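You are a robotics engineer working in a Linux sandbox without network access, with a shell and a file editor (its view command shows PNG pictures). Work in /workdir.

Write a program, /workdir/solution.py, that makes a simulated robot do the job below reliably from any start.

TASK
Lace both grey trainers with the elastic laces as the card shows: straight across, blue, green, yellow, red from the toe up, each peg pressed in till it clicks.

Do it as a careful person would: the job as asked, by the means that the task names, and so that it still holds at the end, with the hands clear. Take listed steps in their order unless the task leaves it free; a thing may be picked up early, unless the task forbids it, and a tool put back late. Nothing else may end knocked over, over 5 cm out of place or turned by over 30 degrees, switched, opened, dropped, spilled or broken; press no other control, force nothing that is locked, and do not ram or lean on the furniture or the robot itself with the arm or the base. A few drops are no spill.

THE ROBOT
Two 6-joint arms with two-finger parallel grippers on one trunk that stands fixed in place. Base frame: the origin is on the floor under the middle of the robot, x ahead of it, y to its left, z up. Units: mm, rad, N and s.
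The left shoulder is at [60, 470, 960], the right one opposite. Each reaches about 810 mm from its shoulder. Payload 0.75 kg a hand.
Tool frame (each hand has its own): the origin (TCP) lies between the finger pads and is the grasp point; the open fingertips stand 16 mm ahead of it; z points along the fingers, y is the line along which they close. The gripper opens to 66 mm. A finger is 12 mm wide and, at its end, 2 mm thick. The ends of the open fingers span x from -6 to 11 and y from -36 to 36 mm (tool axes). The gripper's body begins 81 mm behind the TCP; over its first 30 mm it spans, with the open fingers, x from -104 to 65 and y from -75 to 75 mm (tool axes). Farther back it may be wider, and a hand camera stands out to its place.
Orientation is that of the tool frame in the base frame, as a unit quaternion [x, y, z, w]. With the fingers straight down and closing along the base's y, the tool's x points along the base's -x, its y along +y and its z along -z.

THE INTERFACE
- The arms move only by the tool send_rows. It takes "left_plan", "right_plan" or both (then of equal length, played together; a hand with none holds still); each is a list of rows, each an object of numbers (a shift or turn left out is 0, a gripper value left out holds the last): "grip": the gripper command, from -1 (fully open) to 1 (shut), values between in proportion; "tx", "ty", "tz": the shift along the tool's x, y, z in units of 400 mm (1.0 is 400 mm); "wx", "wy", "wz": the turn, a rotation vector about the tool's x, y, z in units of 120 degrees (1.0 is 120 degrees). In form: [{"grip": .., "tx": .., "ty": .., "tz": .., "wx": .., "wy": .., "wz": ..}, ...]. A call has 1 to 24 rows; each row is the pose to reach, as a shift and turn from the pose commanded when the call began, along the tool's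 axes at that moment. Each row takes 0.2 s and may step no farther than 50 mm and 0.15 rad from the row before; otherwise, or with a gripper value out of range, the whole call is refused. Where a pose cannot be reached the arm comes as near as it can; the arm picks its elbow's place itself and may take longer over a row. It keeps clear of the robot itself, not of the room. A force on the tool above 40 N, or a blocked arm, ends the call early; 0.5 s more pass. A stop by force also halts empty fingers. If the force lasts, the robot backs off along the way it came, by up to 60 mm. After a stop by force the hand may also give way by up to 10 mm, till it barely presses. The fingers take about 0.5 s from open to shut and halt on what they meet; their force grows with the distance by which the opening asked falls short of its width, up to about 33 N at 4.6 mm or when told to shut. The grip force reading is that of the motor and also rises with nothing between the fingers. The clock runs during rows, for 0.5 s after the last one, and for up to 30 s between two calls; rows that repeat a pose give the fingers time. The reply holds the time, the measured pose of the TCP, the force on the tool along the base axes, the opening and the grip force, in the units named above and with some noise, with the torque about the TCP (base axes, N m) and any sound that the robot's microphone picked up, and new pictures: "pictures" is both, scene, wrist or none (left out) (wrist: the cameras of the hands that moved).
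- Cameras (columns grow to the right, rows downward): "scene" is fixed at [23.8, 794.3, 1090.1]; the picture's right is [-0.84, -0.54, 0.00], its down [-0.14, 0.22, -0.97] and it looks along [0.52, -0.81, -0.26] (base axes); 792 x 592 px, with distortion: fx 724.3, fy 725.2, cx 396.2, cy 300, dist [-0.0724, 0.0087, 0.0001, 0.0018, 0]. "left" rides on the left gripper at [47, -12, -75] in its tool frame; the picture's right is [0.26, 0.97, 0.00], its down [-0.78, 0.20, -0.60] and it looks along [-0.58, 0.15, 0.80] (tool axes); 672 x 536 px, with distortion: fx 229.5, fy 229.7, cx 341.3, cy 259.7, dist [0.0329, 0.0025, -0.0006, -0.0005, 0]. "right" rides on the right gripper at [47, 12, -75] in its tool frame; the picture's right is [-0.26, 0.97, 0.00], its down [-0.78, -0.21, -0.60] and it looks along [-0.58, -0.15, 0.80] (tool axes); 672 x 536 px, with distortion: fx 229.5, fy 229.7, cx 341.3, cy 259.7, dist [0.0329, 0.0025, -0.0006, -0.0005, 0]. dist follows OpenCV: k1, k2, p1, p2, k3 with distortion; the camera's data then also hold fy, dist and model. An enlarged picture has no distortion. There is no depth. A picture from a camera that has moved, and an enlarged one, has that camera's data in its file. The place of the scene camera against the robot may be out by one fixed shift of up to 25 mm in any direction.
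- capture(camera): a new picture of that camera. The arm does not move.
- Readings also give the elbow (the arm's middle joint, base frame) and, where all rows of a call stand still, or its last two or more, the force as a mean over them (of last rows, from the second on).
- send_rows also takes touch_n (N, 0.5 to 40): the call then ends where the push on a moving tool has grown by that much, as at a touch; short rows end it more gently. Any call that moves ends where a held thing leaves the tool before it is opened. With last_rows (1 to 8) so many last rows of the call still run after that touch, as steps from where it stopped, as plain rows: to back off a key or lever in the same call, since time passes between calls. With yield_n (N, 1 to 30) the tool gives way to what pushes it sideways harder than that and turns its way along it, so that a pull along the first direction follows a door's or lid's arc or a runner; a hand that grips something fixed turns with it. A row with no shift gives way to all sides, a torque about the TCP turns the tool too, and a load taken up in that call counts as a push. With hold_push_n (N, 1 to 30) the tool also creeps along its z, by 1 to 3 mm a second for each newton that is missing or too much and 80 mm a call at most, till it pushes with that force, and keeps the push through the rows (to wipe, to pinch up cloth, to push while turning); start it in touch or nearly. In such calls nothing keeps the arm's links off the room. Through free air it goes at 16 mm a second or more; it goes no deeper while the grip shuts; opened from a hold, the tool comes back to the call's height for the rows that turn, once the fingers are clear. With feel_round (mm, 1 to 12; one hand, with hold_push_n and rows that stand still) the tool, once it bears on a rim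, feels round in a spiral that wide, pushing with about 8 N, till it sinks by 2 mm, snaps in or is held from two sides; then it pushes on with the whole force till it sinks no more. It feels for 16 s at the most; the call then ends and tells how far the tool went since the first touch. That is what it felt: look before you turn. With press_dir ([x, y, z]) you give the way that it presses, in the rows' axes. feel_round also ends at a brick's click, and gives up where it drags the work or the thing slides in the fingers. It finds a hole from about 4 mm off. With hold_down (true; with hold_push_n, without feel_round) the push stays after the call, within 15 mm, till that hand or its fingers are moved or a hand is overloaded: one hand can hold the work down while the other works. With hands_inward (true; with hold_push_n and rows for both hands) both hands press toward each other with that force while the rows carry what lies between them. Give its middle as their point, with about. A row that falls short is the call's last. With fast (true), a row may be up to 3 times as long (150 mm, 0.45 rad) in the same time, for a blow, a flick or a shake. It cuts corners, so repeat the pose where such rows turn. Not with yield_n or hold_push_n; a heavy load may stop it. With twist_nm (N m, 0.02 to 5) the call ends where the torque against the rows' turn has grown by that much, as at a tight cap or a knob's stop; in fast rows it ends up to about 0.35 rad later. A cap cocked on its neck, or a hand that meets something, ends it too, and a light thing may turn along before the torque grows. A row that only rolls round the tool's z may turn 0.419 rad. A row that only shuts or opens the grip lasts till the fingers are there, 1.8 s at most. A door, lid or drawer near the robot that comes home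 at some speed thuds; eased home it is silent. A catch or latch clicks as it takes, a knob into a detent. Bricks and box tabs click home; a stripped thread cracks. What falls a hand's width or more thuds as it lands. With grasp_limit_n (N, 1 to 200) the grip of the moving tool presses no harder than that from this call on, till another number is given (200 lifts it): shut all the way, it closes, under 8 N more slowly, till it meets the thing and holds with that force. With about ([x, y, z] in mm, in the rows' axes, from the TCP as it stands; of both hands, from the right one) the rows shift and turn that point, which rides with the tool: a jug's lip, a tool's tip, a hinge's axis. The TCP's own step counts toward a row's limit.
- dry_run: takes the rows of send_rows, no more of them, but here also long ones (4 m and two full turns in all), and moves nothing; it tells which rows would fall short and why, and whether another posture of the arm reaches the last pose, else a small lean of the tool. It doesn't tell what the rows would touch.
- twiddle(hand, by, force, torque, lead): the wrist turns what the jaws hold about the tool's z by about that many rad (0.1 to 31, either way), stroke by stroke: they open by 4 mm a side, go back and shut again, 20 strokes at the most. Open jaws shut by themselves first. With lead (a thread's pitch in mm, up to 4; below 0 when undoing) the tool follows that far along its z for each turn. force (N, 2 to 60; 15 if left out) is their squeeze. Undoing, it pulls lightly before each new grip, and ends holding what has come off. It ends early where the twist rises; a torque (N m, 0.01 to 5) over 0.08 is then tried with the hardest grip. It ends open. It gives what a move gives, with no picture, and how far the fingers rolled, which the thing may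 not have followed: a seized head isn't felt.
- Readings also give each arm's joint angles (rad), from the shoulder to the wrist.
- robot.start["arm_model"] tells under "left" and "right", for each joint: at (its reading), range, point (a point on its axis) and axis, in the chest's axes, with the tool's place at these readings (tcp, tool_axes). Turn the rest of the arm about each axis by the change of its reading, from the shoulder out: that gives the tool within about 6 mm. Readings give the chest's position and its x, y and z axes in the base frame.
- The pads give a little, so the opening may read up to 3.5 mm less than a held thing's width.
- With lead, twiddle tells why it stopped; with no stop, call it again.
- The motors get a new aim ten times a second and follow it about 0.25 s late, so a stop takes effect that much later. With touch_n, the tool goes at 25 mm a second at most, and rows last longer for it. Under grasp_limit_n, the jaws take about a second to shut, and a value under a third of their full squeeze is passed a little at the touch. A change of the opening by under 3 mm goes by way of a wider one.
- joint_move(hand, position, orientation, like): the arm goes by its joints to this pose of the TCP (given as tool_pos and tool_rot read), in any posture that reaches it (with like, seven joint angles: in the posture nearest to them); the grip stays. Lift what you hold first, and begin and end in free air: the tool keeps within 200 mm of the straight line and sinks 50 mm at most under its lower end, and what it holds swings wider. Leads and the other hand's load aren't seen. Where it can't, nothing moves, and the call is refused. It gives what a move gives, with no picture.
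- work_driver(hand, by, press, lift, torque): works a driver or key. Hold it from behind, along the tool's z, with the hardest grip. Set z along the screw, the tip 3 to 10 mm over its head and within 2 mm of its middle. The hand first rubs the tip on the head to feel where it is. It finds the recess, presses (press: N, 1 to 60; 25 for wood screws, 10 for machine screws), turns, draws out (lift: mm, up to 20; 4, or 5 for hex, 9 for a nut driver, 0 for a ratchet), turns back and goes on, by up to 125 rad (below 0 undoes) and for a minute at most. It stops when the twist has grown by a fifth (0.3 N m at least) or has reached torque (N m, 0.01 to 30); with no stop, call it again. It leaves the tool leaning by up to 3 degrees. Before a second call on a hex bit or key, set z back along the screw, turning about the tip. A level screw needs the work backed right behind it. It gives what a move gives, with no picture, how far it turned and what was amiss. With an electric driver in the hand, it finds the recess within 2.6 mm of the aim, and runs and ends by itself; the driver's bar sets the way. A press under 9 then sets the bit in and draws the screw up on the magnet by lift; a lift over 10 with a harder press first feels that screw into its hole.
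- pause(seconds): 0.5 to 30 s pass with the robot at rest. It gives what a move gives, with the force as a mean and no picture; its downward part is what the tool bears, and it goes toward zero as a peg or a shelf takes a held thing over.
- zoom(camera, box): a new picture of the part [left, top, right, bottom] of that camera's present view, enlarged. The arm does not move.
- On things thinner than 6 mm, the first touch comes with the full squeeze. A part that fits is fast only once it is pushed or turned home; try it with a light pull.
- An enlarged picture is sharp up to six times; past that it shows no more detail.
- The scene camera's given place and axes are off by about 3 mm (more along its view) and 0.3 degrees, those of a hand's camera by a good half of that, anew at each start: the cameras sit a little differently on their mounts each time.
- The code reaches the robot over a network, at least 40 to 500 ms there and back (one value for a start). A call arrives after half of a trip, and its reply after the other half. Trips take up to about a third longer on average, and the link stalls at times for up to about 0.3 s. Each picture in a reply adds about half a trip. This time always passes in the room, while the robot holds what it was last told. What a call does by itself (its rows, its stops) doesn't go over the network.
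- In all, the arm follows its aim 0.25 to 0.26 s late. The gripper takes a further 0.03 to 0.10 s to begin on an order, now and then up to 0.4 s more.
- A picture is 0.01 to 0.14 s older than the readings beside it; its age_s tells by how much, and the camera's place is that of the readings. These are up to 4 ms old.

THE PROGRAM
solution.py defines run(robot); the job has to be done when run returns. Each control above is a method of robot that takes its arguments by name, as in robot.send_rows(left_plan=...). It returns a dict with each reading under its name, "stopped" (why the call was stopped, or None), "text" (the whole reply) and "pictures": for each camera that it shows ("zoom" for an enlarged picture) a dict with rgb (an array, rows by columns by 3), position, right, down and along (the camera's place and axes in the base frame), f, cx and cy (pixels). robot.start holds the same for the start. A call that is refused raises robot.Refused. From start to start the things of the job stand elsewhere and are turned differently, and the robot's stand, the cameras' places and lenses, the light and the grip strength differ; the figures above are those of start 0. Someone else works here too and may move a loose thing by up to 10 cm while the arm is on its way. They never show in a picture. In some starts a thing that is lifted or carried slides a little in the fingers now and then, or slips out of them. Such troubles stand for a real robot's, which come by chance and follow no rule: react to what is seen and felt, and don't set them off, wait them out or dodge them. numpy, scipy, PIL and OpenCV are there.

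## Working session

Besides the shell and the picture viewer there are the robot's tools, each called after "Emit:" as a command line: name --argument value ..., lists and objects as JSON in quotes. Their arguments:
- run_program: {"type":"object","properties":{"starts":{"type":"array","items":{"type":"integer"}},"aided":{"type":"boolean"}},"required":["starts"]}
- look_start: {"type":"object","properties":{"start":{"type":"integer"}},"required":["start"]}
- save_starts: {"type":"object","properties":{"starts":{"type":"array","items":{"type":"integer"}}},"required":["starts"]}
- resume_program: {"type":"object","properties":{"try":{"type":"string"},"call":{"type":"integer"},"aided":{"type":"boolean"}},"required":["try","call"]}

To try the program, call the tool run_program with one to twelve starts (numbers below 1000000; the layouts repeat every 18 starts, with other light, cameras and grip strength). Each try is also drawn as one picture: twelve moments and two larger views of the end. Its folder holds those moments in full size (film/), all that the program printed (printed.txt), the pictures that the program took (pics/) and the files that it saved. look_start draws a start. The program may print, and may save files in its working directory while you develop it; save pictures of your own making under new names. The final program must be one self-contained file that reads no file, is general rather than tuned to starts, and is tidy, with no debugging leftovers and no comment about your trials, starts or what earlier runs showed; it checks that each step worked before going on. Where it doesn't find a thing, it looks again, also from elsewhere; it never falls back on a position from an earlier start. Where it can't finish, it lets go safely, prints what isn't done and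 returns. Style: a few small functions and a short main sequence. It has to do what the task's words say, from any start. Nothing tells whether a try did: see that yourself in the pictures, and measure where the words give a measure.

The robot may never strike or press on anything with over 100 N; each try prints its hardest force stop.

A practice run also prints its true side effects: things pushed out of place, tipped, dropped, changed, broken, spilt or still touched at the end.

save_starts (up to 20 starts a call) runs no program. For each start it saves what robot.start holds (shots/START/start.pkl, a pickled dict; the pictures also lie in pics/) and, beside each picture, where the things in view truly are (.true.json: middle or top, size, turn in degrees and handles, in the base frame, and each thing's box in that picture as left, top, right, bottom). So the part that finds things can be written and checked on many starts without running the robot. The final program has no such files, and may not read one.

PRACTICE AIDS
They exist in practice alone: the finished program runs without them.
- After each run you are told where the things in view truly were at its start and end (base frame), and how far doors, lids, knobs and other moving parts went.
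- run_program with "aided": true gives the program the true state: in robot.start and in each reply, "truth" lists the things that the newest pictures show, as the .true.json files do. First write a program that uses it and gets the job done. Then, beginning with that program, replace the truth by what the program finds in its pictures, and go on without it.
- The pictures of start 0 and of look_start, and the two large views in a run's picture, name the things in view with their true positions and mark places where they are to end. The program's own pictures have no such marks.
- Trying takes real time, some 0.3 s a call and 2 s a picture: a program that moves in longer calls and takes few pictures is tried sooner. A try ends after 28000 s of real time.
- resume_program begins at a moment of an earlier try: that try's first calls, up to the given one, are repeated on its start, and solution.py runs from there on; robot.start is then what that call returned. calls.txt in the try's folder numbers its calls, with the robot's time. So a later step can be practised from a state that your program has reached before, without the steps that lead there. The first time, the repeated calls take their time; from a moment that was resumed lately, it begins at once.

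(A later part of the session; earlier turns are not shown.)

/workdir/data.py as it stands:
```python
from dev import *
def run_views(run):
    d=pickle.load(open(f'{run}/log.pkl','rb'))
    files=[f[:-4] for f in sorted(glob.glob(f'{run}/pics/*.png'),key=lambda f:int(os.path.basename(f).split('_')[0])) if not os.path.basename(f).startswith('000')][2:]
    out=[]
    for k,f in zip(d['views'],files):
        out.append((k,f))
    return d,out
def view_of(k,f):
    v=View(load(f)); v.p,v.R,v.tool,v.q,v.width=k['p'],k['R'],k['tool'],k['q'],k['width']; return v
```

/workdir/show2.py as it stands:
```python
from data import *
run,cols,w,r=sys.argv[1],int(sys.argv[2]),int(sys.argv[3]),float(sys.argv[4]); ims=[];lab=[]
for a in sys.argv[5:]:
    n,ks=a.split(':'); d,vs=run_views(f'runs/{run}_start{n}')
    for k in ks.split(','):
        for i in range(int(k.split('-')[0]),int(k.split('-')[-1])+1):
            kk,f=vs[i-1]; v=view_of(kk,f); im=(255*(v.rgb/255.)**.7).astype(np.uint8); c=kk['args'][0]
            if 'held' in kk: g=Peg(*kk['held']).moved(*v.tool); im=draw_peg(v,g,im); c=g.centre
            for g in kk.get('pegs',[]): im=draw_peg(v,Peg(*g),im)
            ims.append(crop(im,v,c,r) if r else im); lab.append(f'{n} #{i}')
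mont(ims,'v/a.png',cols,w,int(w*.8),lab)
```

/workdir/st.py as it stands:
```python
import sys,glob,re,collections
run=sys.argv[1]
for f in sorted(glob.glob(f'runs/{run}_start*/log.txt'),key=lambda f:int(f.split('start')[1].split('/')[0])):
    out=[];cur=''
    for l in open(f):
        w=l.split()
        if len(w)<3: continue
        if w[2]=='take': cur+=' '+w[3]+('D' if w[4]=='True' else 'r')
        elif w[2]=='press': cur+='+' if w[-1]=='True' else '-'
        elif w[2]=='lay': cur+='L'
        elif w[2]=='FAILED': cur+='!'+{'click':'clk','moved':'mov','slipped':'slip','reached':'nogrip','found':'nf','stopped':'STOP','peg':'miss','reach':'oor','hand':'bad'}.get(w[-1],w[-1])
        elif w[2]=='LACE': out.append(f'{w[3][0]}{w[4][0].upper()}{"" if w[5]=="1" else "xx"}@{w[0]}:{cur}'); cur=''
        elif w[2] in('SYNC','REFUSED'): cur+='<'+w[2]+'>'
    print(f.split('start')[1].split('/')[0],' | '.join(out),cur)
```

View /workdir/v/a.png

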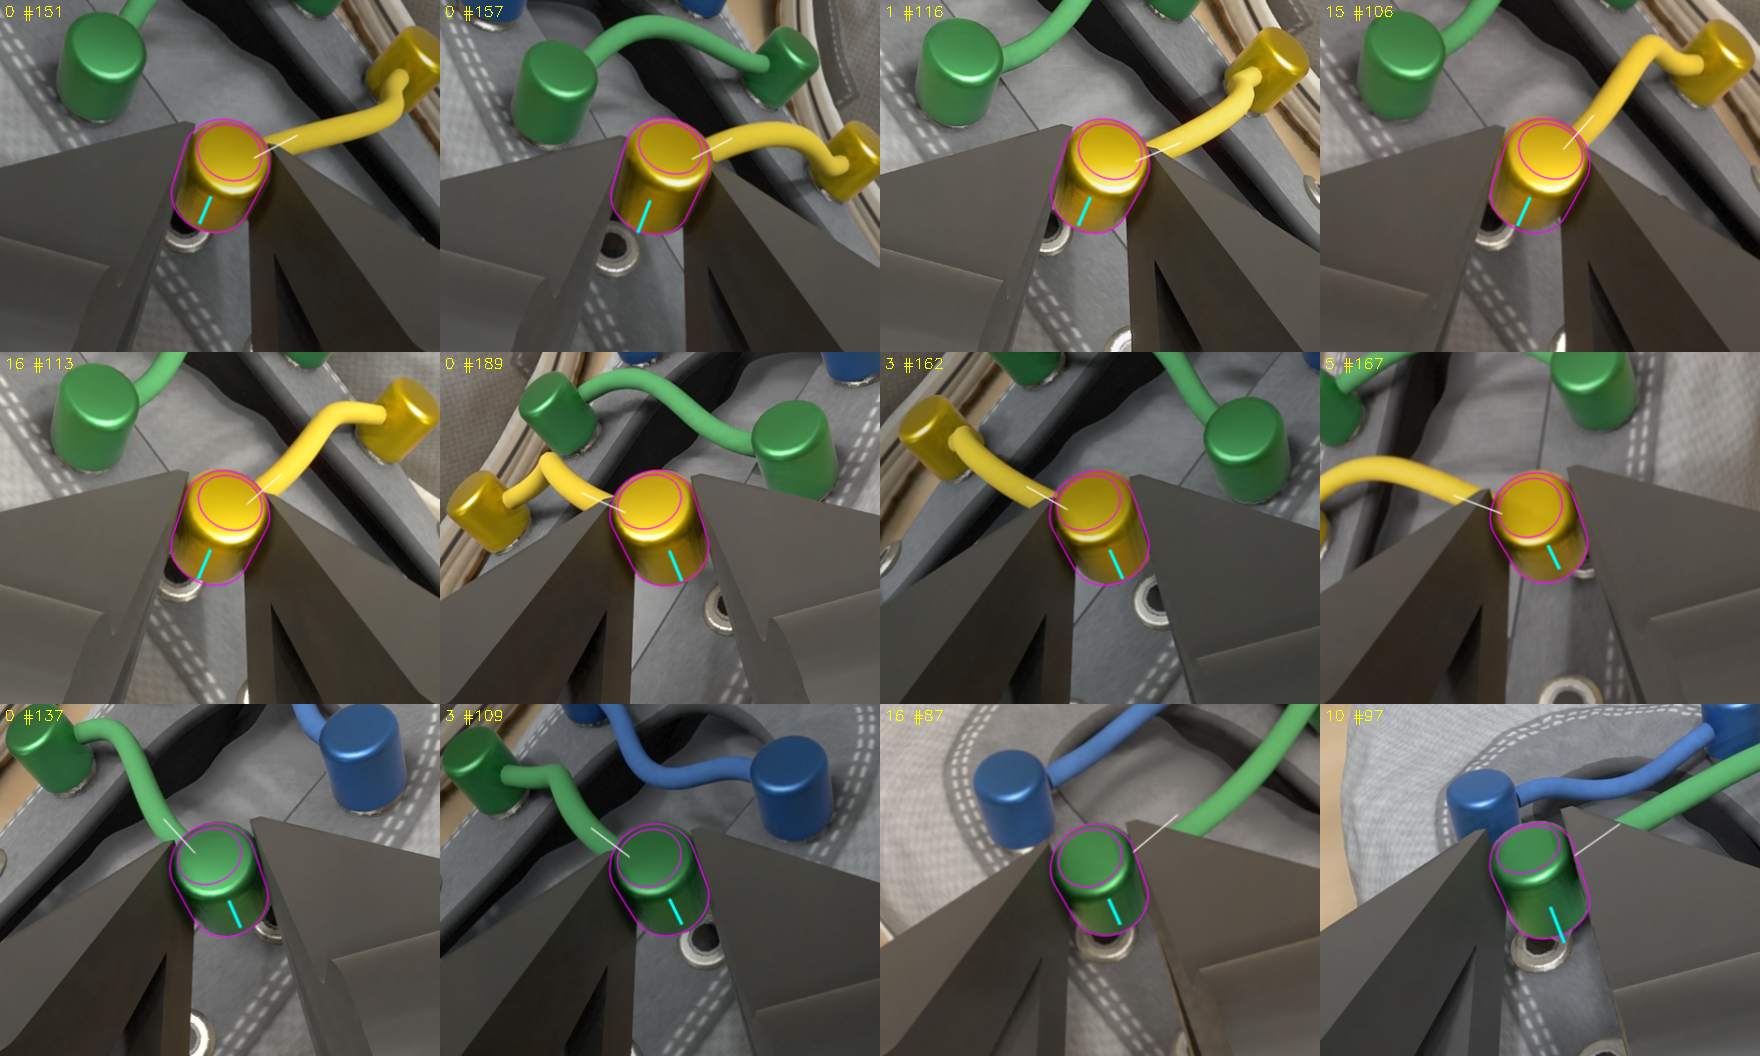

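```bash
cd /workdir; cat > t41.py <<'E'
import sys; sys.argv=['',sys.argv[1]]
from t30 import *
np.set_printoptions(precision=1,suppress=True,linewidth=200)
for side in 'lr':
    for k in range(8):
        R=[r for r in rows if r['ok'] and r['side']==side and r['seat'][0]==str(k)]
        E=np.array([r['P'][-1] for r in R]); print(side,k,len(R),'end',E.mean(0),E.std(0),'start',np.mean([r['P'][1,:2] for r in R],0), 'rolls',[int(r['grip'].split()[0]) for r in R])
for side in 'lr':
  for n in sorted({r['n'] for r in rows},key=int):
    R=[r for r in rows if r['ok'] and r['side']==side and r['n']==n]
    print(side,n,' '.join(f"{r['seat'][0]}:{r['P'][-1]}" for r in R))
E
python t41.py 025
```

```text
l 0 10 end [ 0.4 -0.7 -1.1] [0.6 1.  1.3] start [ 0.3 -0.2] rolls [-50, 0, -40, -50, -60, 50, -30, -50, -40, -80]
l 1 10 end [-0.3  0.3 -0.4] [0.5 0.3 1.1] start [-0.2  0. ] rolls [90, 90, 80, 90, 80, 90, 80, 90, 80, 90]
l 2 10 end [ 0.6 -0.9 -0.7] [0.5 0.9 0.8] start [ 0.2 -0. ] rolls [40, -50, -40, -50, -30, -70, -30, -40, -40, -40]
l 3 10 end [ 0.   0.3 -0.7] [0.5 0.5 0.9] start [-0.2  0.1] rolls [90, 90, 70, 70, 90, 80, 90, 80, 80, 90]
l 4 9 end [ 0.3 -1.  -0.7] [0.5 0.7 0.6] start [-0.3  0.1] rolls [-40, -50, 30, -40, -40, -50, -50, -50, -70]
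l 5 10 end [0.1 0.3 0.1] [0.6 0.4 1.4] start [-0.1  0.2] rolls [100, 90, 80, 80, 80, 80, 90, 80, 80, 90]
l 6 8 end [ 0.8 -1.  -0.8] [0.5 0.9 0.7] start [ 0.3 -0.3] rolls [70, -70, -50, -40, -50, -60, -50, -80]
l 7 10 end [ 0.2 -0.1  0.3] [0.4 0.3 1. ] start [ 0.3 -0.5] rolls [80, 80, 80, 70, 80, 90, 80, 80, 170, 70]
r 0 10 end [0.3 0.8 0.3] [0.6 0.3 1.2] start [0.1 0.4] rolls [40, 50, 60, 10, 50, -70, 50, 90, 40, 30]
r 1 10 end [ 0.  -0.6  0.7] [0.7 0.4 1. ] start [-0.1 -0.5] rolls [-90, -90, -90, -90, -90, -90, -90, -90, -80, -80]
r 2 8 end [0.4 1.3 0.5] [1.  0.7 0.8] start [-0.4  0. ] rolls [40, 60, -30, 50, 60, 60, 70, 60]
r 3 8 end [-0.3 -0.2  0.5] [0.6 0.4 1. ] start [ 0.3 -0.1] rolls [-90, -80, -90, -80, -80, -80, -90, -90]
r 4 7 end [0.6 1.4 0.9] [0.4 0.5 1. ] start [-0.7  0.6] rolls [80, 70, 50, 60, 30, 50, 0]
r 5 9 end [-0.3 -0.2  0.5] [0.7 0.7 0.8] start [-0.2  0.1] rolls [-90, -80, -80, -80, -90, -90, -90, -80, -90]
r 6 7 end [0.5 2.  1.2] [0.8 1.1 0.6] start [-0.5  0.7] rolls [60, 50, -20, 50, 80, 30, 70]
r 7 8 end [-0.6  0.5  1.2] [0.5 0.4 0.8] start [-0.5  0. ] rolls [-80, -80, -80, -90, -90, -120, -50, -90]
l 0 1:[-1.1  0.1 -2.8] 0:[ 1.6  0.4 -2.8] 3:[-1.  -0.1 -2.4] 2:[ 0.6  0.4 -1.5] 5:[-0.7  0.3 -2.2] 7:[ 0.1 -0.  -0. ] 6:[ 0.8 -0.4 -1.3]
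l 1 1:[-0.5  0.1  0.5] 0:[-0.7 -3.  -3.7] 3:[-0.2  0.4  0.3] 2:[ 1.3 -1.  -0.6] 5:[ 0.3  0.8 -0.9] 4:[-0.3  0.2 -0.2] 7:[ 0.3 -0.3 -0.8]
l 3 1:[-0.3 -0.4 -1. ] 0:[ 0.6  0.2 -0.9] 3:[-0.  -0.1  0.9] 2:[ 1.1 -0.3  0.1] 5:[-0.2 -0.2  0.8] 4:[ 0.5 -1.3 -0.5] 7:[-0.4 -0.6 -1.3] 6:[-0.  -2.4 -1.6]
l 5 1:[-0.9  0.5  0.3] 0:[ 1.2 -1.  -1.2] 3:[ 0.4  1.6 -0.7] 2:[ 1.1 -0.  -1.5] 5:[-0.9 -0.2 -1.5] 4:[ 1.  -1.  -1.6] 7:[-0.2 -0.1 -0.4] 6:[ 1.  -0.2 -1.1]
l 6 1:[-0.2  0.6  0.6] 0:[ 0.6 -0.2 -0.2] 3:[ 0.4  0.6 -1.8] 2:[ 1.3 -0.5 -0.3] 5:[-0.4  0.1  1.4] 4:[ 0.6 -1.1 -0.3] 7:[-0.4 -0.5  0.7] 6:[ 1.7 -2.2  0.6]
l 9 1:[-0.4  0.   0.3] 0:[ 0.1 -1.7 -0. ] 3:[ 0.7  0.8 -1. ] 2:[-0.4 -1.6 -0.3] 5:[0.1 0.  1.1] 4:[ 1.1 -2.4 -0.1] 7:[0.6 0.2 1.9]
l 10 1:[-0.3  0.4 -1.3] 0:[ 0.4 -0.5 -2.1] 3:[-0.1  0.3 -0.1] 2:[ 0.4 -1.  -2.2] 5:[0.6 0.4 0.2] 4:[ 0.3 -1.1 -1. ] 7:[-0.  -0.  -0.1] 6:[ 0.5 -1.  -0.7]
l 12 1:[ 0.7  0.9 -1. ] 0:[ 0.2 -0.2  0.1] 3:[ 0.8 -0.1 -0.1] 2:[ 0.4 -0.6 -1. ] 5:[1.  0.7 1.9] 4:[-0.2 -0.4 -0.6] 7:[ 0.7 -0.1  1.2] 6:[ 1.  -1.7 -1.3]
l 15 1:[-0.1  0.5  0.6] 0:[-0.1 -0.6 -1. ] 3:[-0.4  0.  -1.2] 2:[-0.  -1.2 -0.5] 5:[0.5 0.8 1.7] 4:[-0.5 -1.4 -0.1] 7:[0.7 0.5 1.4] 6:[ 0.7 -0.3 -0.4]
l 16 1:[0.5 0.4 0.1] 0:[ 0.2 -0.3  0.7] 3:[-0.2 -0.3 -1.1] 2:[ 0.6 -2.8  0.7] 5:[ 0.6  0.2 -1. ] 4:[ 0.1 -0.8 -1.9] 7:[ 0.7 -0.5  0.4] 6:[ 0.4  0.1 -1. ]
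r 0 1:[ 1.  -0.8 -0. ] 0:[-0.7  0.6  0.1] 3:[-0.7 -0.9  0.5] 2:[-1.5  1.2 -0.4] 5:[ 0.4 -0.   1.5] 4:[ 0.2  1.8 -0.6] 7:[0.3 1.  1.3] 6:[0.3 2.  1. ]
r 1 1:[-0.1 -0.9  0.4] 0:[ 0.8  1.  -0.2] 3:[-0.1 -0.1  1. ] 2:[1.2 1.7 0.4] 5:[-0.9 -0.2  1. ] 4:[1.5 2.  2.4] 7:[-0.4  0.2  2.4] 6:[1.7 1.8 2.1]
r 3 1:[ 0.5 -0.5  2.6] 0:[0.1 0.9 0.6] 3:[0.5 0.1 1. ] 2:[0.8 2.8 0.2] 5:[ 0.8 -1.1  0.4] 7:[-0.5  0.6  1.6] 6:[0.6 3.9 1.1]
r 5 1:[-0.  -0.8  0.3] 0:[-0.4  1.4  0.7] 3:[ 0.3 -0.1 -0.4] 2:[0.8 1.  0.7] 5:[ 0.1 -0.4  1.2] 4:[0.3 1.3 0.3] 7:[-0.1  0.8  0.6]
r 6 1:[-0.5 -0.3  1.6] 0:[1.  0.3 0.9] 3:[-0.  -0.6  1.3] 2:[1.2 0.8 2. ] 5:[-0.2 -0.1  1.1] 4:[0.3 1.1 2.1] 7:[-1.1  0.9  1.9] 6:[-0.8  2.4  0. ]
r 9 1:[-0.2 -0.6  0.6] 0:[ 0.6  0.2 -0.5] 3:[-0.6  0.4 -0.7] 2:[1.4 2.  1.1] 5:[-0.6 -0.8  0. ] 4:[0.3 0.3 0.7] 7:[-0.3  0.1  0.2] 6:[1.3 2.8 1.5]
r 10 1:[-0.4 -0.2 -0.4] 0:[ 0.8  0.7 -0.1]
r 12 1:[ 0.3 -0.3  0.5] 0:[0.9 0.9 0.7] 5:[-0.  -0.8  0.5]
r 15 1:[ 1.1 -1.2  2. ] 0:[0.4 0.9 2.8] 3:[-1.5  0.1  2.2] 2:[-0.6  0.6 -0.5] 5:[-1.4  0.8 -0.2] 4:[0.9 1.6 0.7] 7:[-1.3  0.7  1.9] 6:[-0.2  0.6  1. ]
r 16 1:[-1.3  0.1 -0.4] 0:[-0.1  0.8 -2.2] 3:[-0.2 -0.3 -0.8] 2:[0.1 0.6 0.2] 5:[-0.8  1.2 -1.1] 4:[0.5 1.7 0.7] 7:[-1.1 -0.  -0.1] 6:[0.8 0.7 1.4]
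```

```bash
cd /workdir; cat > t42.py <<'E'
import sys; sys.argv=['',sys.argv[1]]
from t30 import *
import cv2
np.set_printoptions(precision=1,suppress=True,linewidth=200)
for ok in (True,False):
    R=[r for r in rows if r['ok']==ok]
    for j in (1,2,3,4):
        z=np.array([-r['P'][min(j,len(r['P'])-1),2] for r in R]); print(ok,j,np.histogram(z,np.arange(-3,12))[0])
print(np.bincount([len(r['P'])-1 for r in rows if r['ok']]))
print(np.histogram([float(r['f']) for r in rows if r['ok']],np.arange(-4,26,2))[0])
im=np.full((500,1000*2,3),255,np.uint8)
for r in rows:
    if not r['first']: continue
    k=int(r['seat'][0]); s=1 if r['side']=='l' else -1
    col=(k%2)+2*(s<0)
    toe=r['P'][1,1]*(1 if (k%2==1)==(s>0) else -1); inn=r['P'][1,0]
    c=(int(250+500*col+70*inn),int(250-70*toe))
    cv2.circle(im,c,6,(0,160,0) if r['ok'] else (0,0,255),-1); cv2.putText(im,str(k),(c[0]+6,c[1]),0,0.4,(0,0,0))
for col in range(4):
    for rr in (70,140): cv2.circle(im,(250+500*col,250),rr,(150,150,150))
    cv2.putText(im,['l outer','l inner','r outer','r inner'][col],(500*col+20,30),0,0.8,(0,0,0))
cv2.imwrite('v/a.png',im)
E
python t42.py 025
```

```text
True 1 [ 0  0  0  0  0  0  0  1  9 32 68 28  5  0]
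True 2 [ 0  0  0  0  0  1  3 22 59 39 17  2  0  1]
True 3 [ 0  0  0  0  8  8 29 52 31 10  5  1  0  0]
True 4 [ 0  2  5 18 32 27 32 17  7  1  2  1  0  0]
False 1 [ 0  0  0  0  0  0  0  1  7 19 37 24  9  2]
False 2 [ 0  0  0  1  0  1  1 10 21 25 31  8  1  0]
False 3 [ 0  0  2  0  0  1  6 17 16 24 26  6  1  0]
False 4 [ 1  0  1  0  1  6  9 13 15 26 25  1  1  0]
[ 0  0  0  7 38 51 40  8]
[ 0  0  0  0  0 14 68 36 15  7  4  0  0  0]
```

View /workdir/v/a.png

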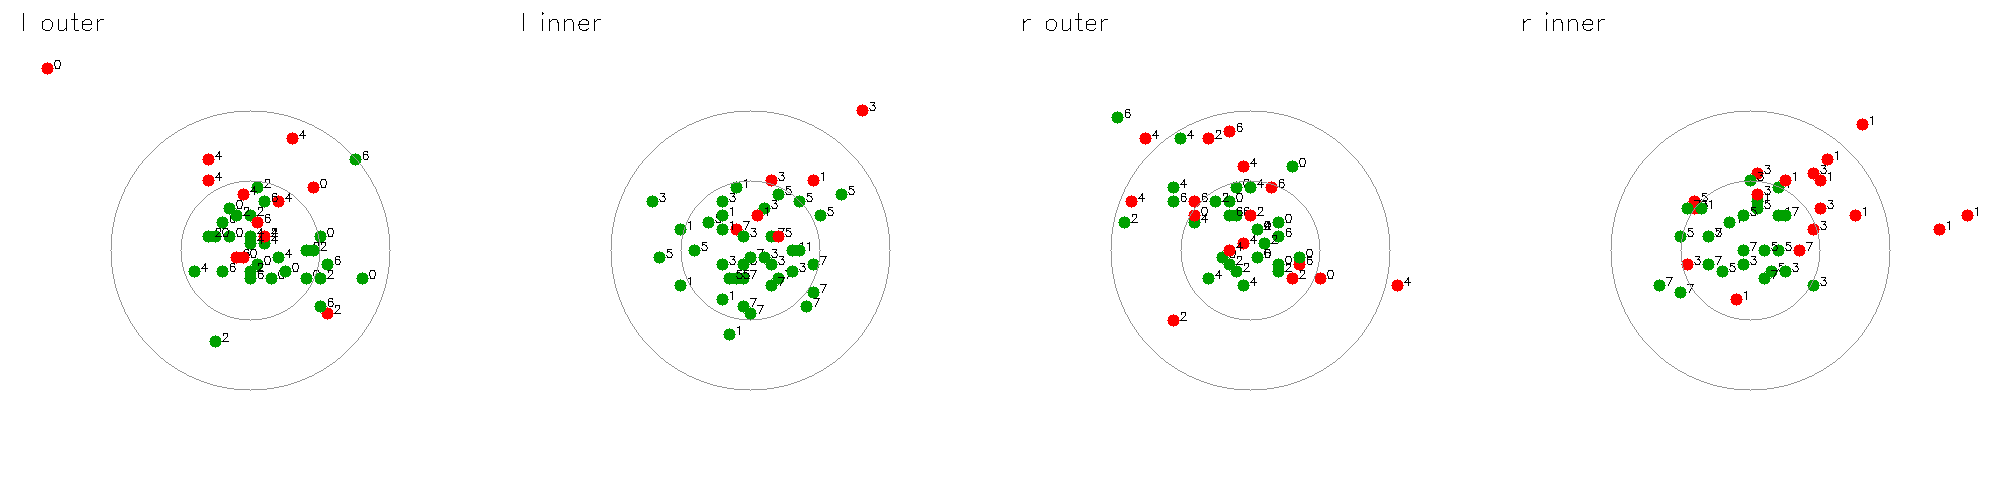

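```bash
cd /workdir; grep -n "" runs/025_start5/log.txt | tail -42 | cut -c1-230 | grep -v "  shoe \|seated" | head -40; echo; grep -v "  shoe \|seated" runs/025_start9/log.txt | awk '/LACE right yellow/{f=1} f' | head -30 | cut -c1-230
```

```text
427:1539 #215  FAILED no grip on the lace can be reached
429:1545 #217  see red ['(-36 -33 11|-0.2 0.6 -0.8|0.9 0.4 0.1)'] 42
431:1550 #219  see red ['(-36 -33 11|-0.2 0.5 -0.8|0.9 0.4 0.1)'] 40
433:1550 #219  FAILED no grip on the lace can be reached
435:1556 #221  see red ['(-36 -33 11|-0.2 0.6 -0.8|0.9 0.4 0.1)'] 48
437:1562 #223  see red ['(-36 -33 11|-0.2 0.6 -0.8|0.9 0.4 0.2)', '(18 -8 -9|-0.8 0.6 -0.1|-0.5 -0.5 0.7)'] 436
439:1562 #223  FAILED no grip on the lace can be reached
441:1568 #225  see red ['(-36 -33 12|-0.2 0.6 -0.8|0.9 0.4 0.1)', '(18 -8 -9|-0.8 0.6 -0.1|-0.5 -0.5 0.7)'] 350
443:1568 #225  FAILED no grip on the lace can be reached
445:1574 #227  see red ['(-36 -33 11|-0.2 0.6 -0.7|0.9 0.4 -0.0)'] 36
447:1580 #229  see red ['(-36 -33 12|-0.2 0.6 -0.8|0.9 0.4 0.1)', '(18 -8 -9|-0.8 0.6 -0.2|-0.5 -0.4 0.7)'] 349
449:1580 #229  FAILED no grip on the lace can be reached
451:1587 #231  see red ['(-36 -33 11|-0.2 0.6 -0.8|0.9 0.4 0.1)', '(18 -8 -10|-0.8 0.7 -0.1|-0.5 -0.5 0.7)'] 518
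453:1587 #231  FAILED no grip on the lace can be reached
455:1594 #233  see red ['(-36 -33 12|-0.2 0.6 -0.8|0.9 0.4 0.1)', '(18 -8 -8|0.3 -0.4 -0.9|-0.5 -0.9 0.2)'] 474
457:1594 #233  FAILED no grip on the lace can be reached
459:1600 #235  see red ['(-36 -33 12|-0.2 0.6 -0.8|0.9 0.4 0.1)', '(18 -8 -9|-0.8 0.6 -0.1|-0.5 -0.5 0.7)'] 635
461:1600 #235  FAILED no grip on the lace can be reached
463:1608 #237  see red ['(-36 -33 12|-0.3 0.6 -0.8|0.9 0.4 0.0)'] 49
465:1613 #239  see red ['(-36 -33 12|-0.2 0.5 -0.8|0.9 0.4 0.1)'] 57
467:1613 #239  FAILED no grip on the lace can be reached
468:1613 #239 LACE right red 0

1008 #132 LACE right yellow 1
1016 #134  see red ['(-44 244 -71|-0.0 -0.0 1.0|-1.0 -0.3 -0.0)'] 0
1023 #136  see red ['(-43 244 -71|-0.0 -0.0 1.0|-1.0 -0.3 -0.0)'] 0
1023 #136   plan True 0.0 1000.0 roll -40 slant 175 flip 1 lean 4
1023 #136   plan False 0.3 6.3 roll -60 slant 145 flip 1 lean 35
1023 #136  take 7 False roll -60 slant 145 flip 1 lean 35
1029 #137   track [-0.   0.2  0. ] 20
1034 #137   at [ 0.1  0.2 -1.2] 0 width 10.1
1035 #138   held [ 3.5  0.  14.8] was [ 3.5 15. ] [-140. -145.   12.] 2 10.1 
1035 #138  lay [10.3] (-71 155 -58|-0.5 -0.9 -0.0|0.9 -0.5 -0.0)
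1067 #140  see red ['(-5 117 -59|-0.5 -0.9 0.0|-0.9 0.5 -0.1)', '(-67 148 -59|-0.4 -0.9 0.0|0.9 -0.4 -0.1)'] 0
1067 #140   plan True 0.6 0.7 roll 70 slant 65 flip 0 lean 29
1067 #140   plan True 11.3 5.0 roll -120 slant 75 flip 0 lean 41
1067 #140  take 7 True roll 70 slant 65 flip 0 lean 29
1072 #141   track [ 0.7 -0.3 -0. ] 7
1077 #141   at [ 0.3  1.2 -0.8] 0 width 10.5
1087 #142   held [ 1.7 -0.  14.8] was [ 2.5 15. ] [65. 65.  0.] 0 10.5 
1110 #145   held [ 1.6 -0.  15. ] was [ 1.7 14.8] [64. 65.  0.] 0 10.5 
1110 #145   seat 7 [30.  0.]
1118 #145   press 0 [[0.2 0.5 -12.0] 1 [0.9 -0.6 -6.7] [0.8 0.0 -5.2] [0.7 -0.4 -4.0] [0.7 0.2 -0.0] [0.6 0.2 1.9]] 6.0 True
1132 #147  see red ['(-36 -33 11|-0.2 0.4 -0.9|0.6 0.8 0.2)', '(3 17 9|-0.9 0.4 0.0|-0.3 -0.8 0.6)'] 327
1132 #147  FAILED no grip on the lace can be reached
1139 #149  see red ['(-36 -32 12|-0.2 0.5 -0.9|0.6 0.8 0.3)', '(3 17 10|-0.9 0.4 -0.0|-0.4 -0.8 0.4)'] 446
1139 #149  FAILED no grip on the lace can be reached
1144 #151  see red ['(-36 -32 12|-0.1 0.5 -0.9|0.6 0.8 0.3)', '(3 17 10|-0.9 0.4 0.2|-0.3 -0.8 0.5)'] 438
1144 #151  FAILED no grip on the lace can be reached
1150 #153  see red ['(-36 -32 12|-0.2 0.5 -0.9|0.6 0.8 0.3)', '(3 17 9|-0.9 0.4 0.0|-0.3 -0.8 0.5)'] 448
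1150 #153  FAILED no grip on the lace can be reached
1156 #155  see red ['(-36 -33 12|-0.1 0.5 -0.9|0.5 0.8 0.3)', '(3 17 10|-0.9 0.4 0.1|-0.3 -0.8 0.5)'] 358
1156 #155  FAILED no grip on the lace can be reached
```

```bash
cd /workdir; python st.py 025
```

```text
0 lB@386: 1D!oorL 1D-!badL 1D+ 0D+ | rB@708: 1rL 1D+ 0rL 0D!oorL 0rL 0rL 0rL 0D+ | lG@932: 3rL 3D-+ 2D-!badL 2D+ | rG@1154: 3D-+ 2rL 2D!STOP 2D--+ | lY@1394: 5D+ 4D---!clkL 4D-!oorL 4D- | rY@1669: 5rL!nogrip 5rL 5D+ 4D---!clkL 4D+ | lR@1820: 7rL 7D+ 6D+ | rR@1998: 7D+ 6D---!clkL 6D+ 
1 lB@294: 1D+ 0D---!clkL 0D--+ | rB@389: 1D+ 0D+ | lG@599: 3r!miss 3r!STOP 3r!STOP 3rL 3D+ 2D+ | rG@748: 3rL 3D+ 2D+ | lY@894: 5D+ 4D--+ | rY@1014: 5D+ 4D+ | lR@1256: 7D---!clkL 7D+ 6D- | rR@1385: 7D!STOP 7D+ 6D+ 
3 lB@240: 1D+ 0D!oorL 0D+ | rB@543: 1rL 1D---!clkL 1D-+ 0D!oorL 0D+ | lG@747: 3D-!badL 3D+ 2D+ | rG@1062: 3D-+ 2D--!oorL 2D!oorL 2D---!clkL 2D+ | lY@1235: 5rL 5D+ 4D+ | rY@1468: 5rL 5D+ 4D---!clkL 4D- | lR@1589: 7D+ 6D-+ | rR@1731: 7D+ 6D-+ 
5 lB@243: 1D+ 0D+ | rB@511:!STOP 1rL 1D+ 0rL 0rL 0rL 0rL 0D-+ | lG@614: 3D+ 2D+ | rG@907: 3rL 3D---!clkL 3D-+ 2D!oorL 2D+ | lY@1049: 5rL 5D+ 4D+ | rY@1282: 5rL 5D+ 4D---!clkL 4rL 4D+ | lR@1421: 7rL 7D+ 6D+ | rRxx@1613: 7rL 7D+ 6D!miss!nogrip!nogrip!nogrip!nogrip!nogrip!nogrip!nogrip!nogrip!nogrip 
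6 lB@381: 1D-+ 0D!badL 0rL 0D!badL 0D---!clkL 0rL 0D+ | rB@565: 1rL 1D-+ 0D-!badL 0D+ | lG@669: 3D+ 2D+ | rG@951: 3D---!clkL 3D!miss 3rL 3D+ 2D!mov 2D+ | lY@1074: 5D--+ 4D+ | rY@1339: 5rL 5D+ 4D---!clkL 4D---!clkL 4D-+ | lR@1431: 7D+ 6D+ | rR@1627: 7D+ 6D---!clkL 6D!mov 6D+ 
9 lB@225: 1rL 1D+ 0D+ | rB@409: 1D---!clkL 1D+ 0D+ | lG@539: 3D!mov 3D+ 2D+ | rG@750: 3rL 3D+ 2D---!clkL 2D+ | lY@896: 5rL 5D+ 4D+ | rY@1008: 5D+ 4D+ | lRxx@1186: 7rL 7D+!nogrip!nogrip!nogrip!nogrip!nogrip!nogrip!nogrip!nogrip!nogrip!nogrip | rR@1399: 7D+ 6D---!clkL 6D!oorL 6D+ 
10 lB@323: 1rL 1D+ 0D!badL 0D+ | rB@520: 1rL 1D+ 0D!oorL 0D+ | lG@684: 3D+ 2D!oorL 2D+ | rGxx@1590: 3D--!badL 3D!nfL 3D!nfL 3D!nfL 3D!nfL 3D!nfL 3D!nfL 3D!nfL 3D!nfL 3rL 3D!nfL 3D!nfL | lY@1719: 5D+ 4D+ | rYxx@2579: 5D!nfL 5D!nfL 5D!nfL 5rL 5D!nfL 5D!nfL 5D!nfL 5D!nfL 5D!nfL 5D!nfL 5D!nfL 5D!nfL | lR@2729: 7rL 7D+ 6D+ | rRxx@3472: 7rL 7D!nfL 7D!nfL 7D!nfL 7D!nfL 7D!nfL 7D!STOP!nf!nf!nf!nf!nf 
12 lB@178: 1D+ 0D+ | rB@580: 1rL 1D-!badL 1D!STOPL 1D-+ 0rL 0rL 0rL 0r!miss 0r!miss!nogrip 0D+ | lG@688: 3D+ 2D+ | rGxx@1235: 3D<REFUSED>!STOPL 3D<REFUSED>!STOPL 3D<REFUSED>!STOPL 3rL 3rL 3D<REFUSED>!STOPL 3rL 3rL 3rL 3D<REFUSED>!STOPL 3D<REFUSED>!STOPL 3rL | lY@1370: 5rL 5D+ 4D+ | rYxx@1500: 5D+!nogrip!nogrip!nogrip!nogrip!nogrip!nogrip!nogrip!nogrip!nogrip!nogrip!nogrip | lR@1612: 7D+ 6D+ | rRxx@1769: 7D---!clkL!nogrip!nogrip!nogrip!nogrip!nogrip!nogrip!nogrip 6r!miss<REFUSED>!nogrip!nogrip!nogrip 
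15 lB@234: 1D+ 0D+ | rB@348: 1D-+ 0D+ | lG@466: 3D+ 2D+ | rG@630: 3rL 3D+ 2D+ | lY@845: 5rL 5rL 5D+ 4D--+ | rY@963: 5D+ 4D+ | lR@1087: 7D+ 6D+ | rR@1271: 7D+ 6D!STOPL 6D+ 
16 lB@308: 1D+ 0D!oorL 0D!miss 0rL 0D+ | rB@425: 1D-+ 0D+ | lG@545: 3D+ 2D+ | rG@802: 3rL 3D--!badL 3D+ 2D+ | lY@931: 5D+ 4D-+ | rY@1129: 5rL 5D--+ 4D+ | lR@1248: 7D+ 6D+ | rR@1390: 7rL 7D+ 6D+ 
```

```bash
cd /workdir; grep -n "" runs/025_start5/log.txt | sed -n 405,427p | cut -c1-230; grep "see\|LACE" runs/025_start12/log.txt | awk '/LACE left yellow/{f=1} f' | cut -c1-200 | sed -n '1,5p;18,30p'; python show2.py 025 4 440 0 5:210-215,222-223 9:145-147,149 
```

```text
405:1482 #204   held [ 0.1  0.1 14. ] was [ 2.7 14.7] [66. 75.  5.] 1 10.4 
406:1482 #205   shoe [[1, 3, 5, 6]] [ 0.2 -0.2] -0.1 [0.3 0.2 0.2 0. ]
407:1488 #206   held [-0.   0.1 14.1] was [ 0.1 14. ] [66. 66.  0.] 1 10.4 
408:1488 #206   shoe [[1, 3]] [ 0.1 -0.2] 0.2 [0.1 0.1]
409:1488 #206   seat 7 [0. 0.]
410:1496 #206   press 0 [[-0.4 0.2 -11.9] 1 [0.5 -0.5 -7.2] [-0.4 0.1 -5.9] [0.1 0.5 -5.3] [0.1 0.9 -3.6] [-0.1 0.8 0.6]] 8.0 True
411:1508 #208   shoe [[1, 3, 4, 6], [0, 1, 2, 3, 4, 6]] [-0.2  0.1] 0.0 [0.3 0.2 0.  0.1 0.3 0.2 0.3 0.4 0.4 0.2]
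412:1508 #208  see red ['(-36 -33 11|-0.2 0.6 -0.8|0.9 0.4 0.0)'] 45
413:1513 #210   shoe [[0, 1, 2, 3, 4, 6], [3]] [0.  0.2] 0.1 [0.5 0.2 0.3 0.3 0.2 0.1 0.2]
414:1513 #210  see red ['(-36 -33 12|-0.2 0.6 -0.8|0.9 0.4 0.1)', '(18 -8 -9|0.1 -0.3 -0.9|-0.5 -0.8 0.3)'] 338
415:1513 #210   seated 7 True [-0.2 -0.3  0. ] 4.0
416:1513 #210   plan True 7.3 0.0 roll 40 slant 5 flip 1 lean 26
417:1513 #210   plan False 7.3 2.1 roll 40 slant 5 flip 1 lean 26
418:1513 #210  take 6 True roll 40 slant 5 flip 1 lean 26
419:1519 #211   track [ 0.6 -0.7 -0.5] 35
420:1523 #211   at [ 1.  -0.5 -0.8] 0 width 15.3
421:1523 #211  FAILED the grip missed the peg
422:1534 #213   shoe [[1, 3, 4, 6], [0, 1, 2, 3, 4, 6]] [-0.6  0.2] 0.2 [0.2 0.4 0.2 0.1 0.3 0.  0.4 0.3 0.4 0.1]
423:1534 #213  see red ['(-36 -33 11|-0.2 0.6 -0.8|0.9 0.4 0.0)'] 52
424:1539 #215   shoe [[0, 1, 2, 3, 4, 6], [4]] [0.1 0.5] 0.1 [0.4 0.2 0.2 0.3 0.2 0.1 0.4]
425:1539 #215  see red ['(-36 -33 11|-0.2 0.6 -0.8|0.9 0.4 0.1)', '(18 -8 -10|-0.8 0.6 -0.2|-0.5 -0.6 0.6)'] 388
426:1539 #215   seated 7 True [-0.4 -0.4  0.4] 4.0
427:1539 #215  FAILED no grip on the lace can be reached
1370 #178 LACE left yellow 1
1379 #180  see yellow ['(-60 179 -59|0.5 0.9 0.0|0.9 -0.5 -0.1)', '(-3 149 -60|0.5 0.9 0.0|-0.9 0.5 -0.0)'] 0
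1447 #187  see yellow ['(-10 -30 9|-0.3 0.3 -0.9|0.8 0.6 -0.1)', '(33 15 2|-0.8 0.5 -0.4|-0.7 -0.5 0.6)'] 324
1452 #189  see yellow ['(-10 -30 8|-0.3 0.3 -0.9|0.8 0.6 -0.1)', '(33 15 2|-0.7 0.5 -0.5|-0.7 -0.5 0.6)'] 329
1458 #191  see yellow ['(-10 -30 9|-0.3 0.3 -0.9|0.7 0.7 -0.0)', '(33 15 2|-0.8 0.5 -0.4|-0.6 -0.7 0.4)'] 264
1612 #222  see red ['(-36 -33 13|-0.1 0.4 -0.9|0.4 0.8 0.3)', '(-36 32 15|-0.3 -0.3 -0.9|0.2 -0.9 0.3)'] 132
1612 #222 LACE left red 1
1620 #224  see red ['(-127 272 -72|-1.0 0.2 -0.0|-0.2 -1.0 -0.0)', '(-129 204 -72|-1.0 -0.1 -0.0|-0.1 1.0 -0.0)'] 0
1687 #232  see red ['(-36 -33 13|-0.3 0.6 -0.8|0.9 0.4 -0.0)', '(14 4 -6|-0.7 0.6 -0.3|-0.6 -0.5 0.6)'] 319
1693 #234  see red ['(-35 -33 13|-0.2 0.5 -0.9|0.7 0.6 0.2)', '(15 4 -6|-0.7 0.6 -0.4|-0.7 -0.4 0.6)'] 274
1700 #236  see red ['(-36 -33 13|-0.2 0.5 -0.8|0.7 0.7 0.3)', '(14 4 -6|-0.7 0.6 -0.4|-0.6 -0.5 0.6)'] 216
1706 #238  see red ['(-36 -33 13|-0.2 0.5 -0.8|0.8 0.6 0.2)', '(14 4 -6|-0.7 0.6 -0.3|-0.6 -0.5 0.6)'] 294
1711 #240  see red ['(-36 -33 13|-0.2 0.5 -0.8|0.8 0.6 0.2)'] 125
1716 #242  see red ['(-36 -33 13|-0.2 0.5 -0.8|0.7 0.7 0.2)', '(14 4 -7|-0.7 0.6 -0.4|-0.7 -0.5 0.6)'] 400
1721 #244  see red ['(-36 -33 13|-0.2 0.5 -0.8|0.7 0.6 0.2)', '(14 4 -6|-0.7 0.6 -0.3|-0.6 -0.5 0.6)'] 299
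1727 #246  see red ['(-36 -33 13|-0.3 0.5 -0.8|0.8 0.6 0.2)', '(14 4 -6|-0.7 0.6 -0.4|-0.6 -0.5 0.6)'] 276
1732 #248  see red ['(-36 -33 13|-0.2 0.5 -0.8|0.7 0.6 0.2)', '(14 4 -6|-0.7 0.6 -0.4|-0.7 -0.4 0.6)'] 343
1758 #251  see red ['(-37 -34 13|-0.1 0.6 -0.8|0.7 0.6 0.3)', '(18 -14 -14|-0.0 1.0 0.2|-0.6 -0.2 0.7)'] 238
```

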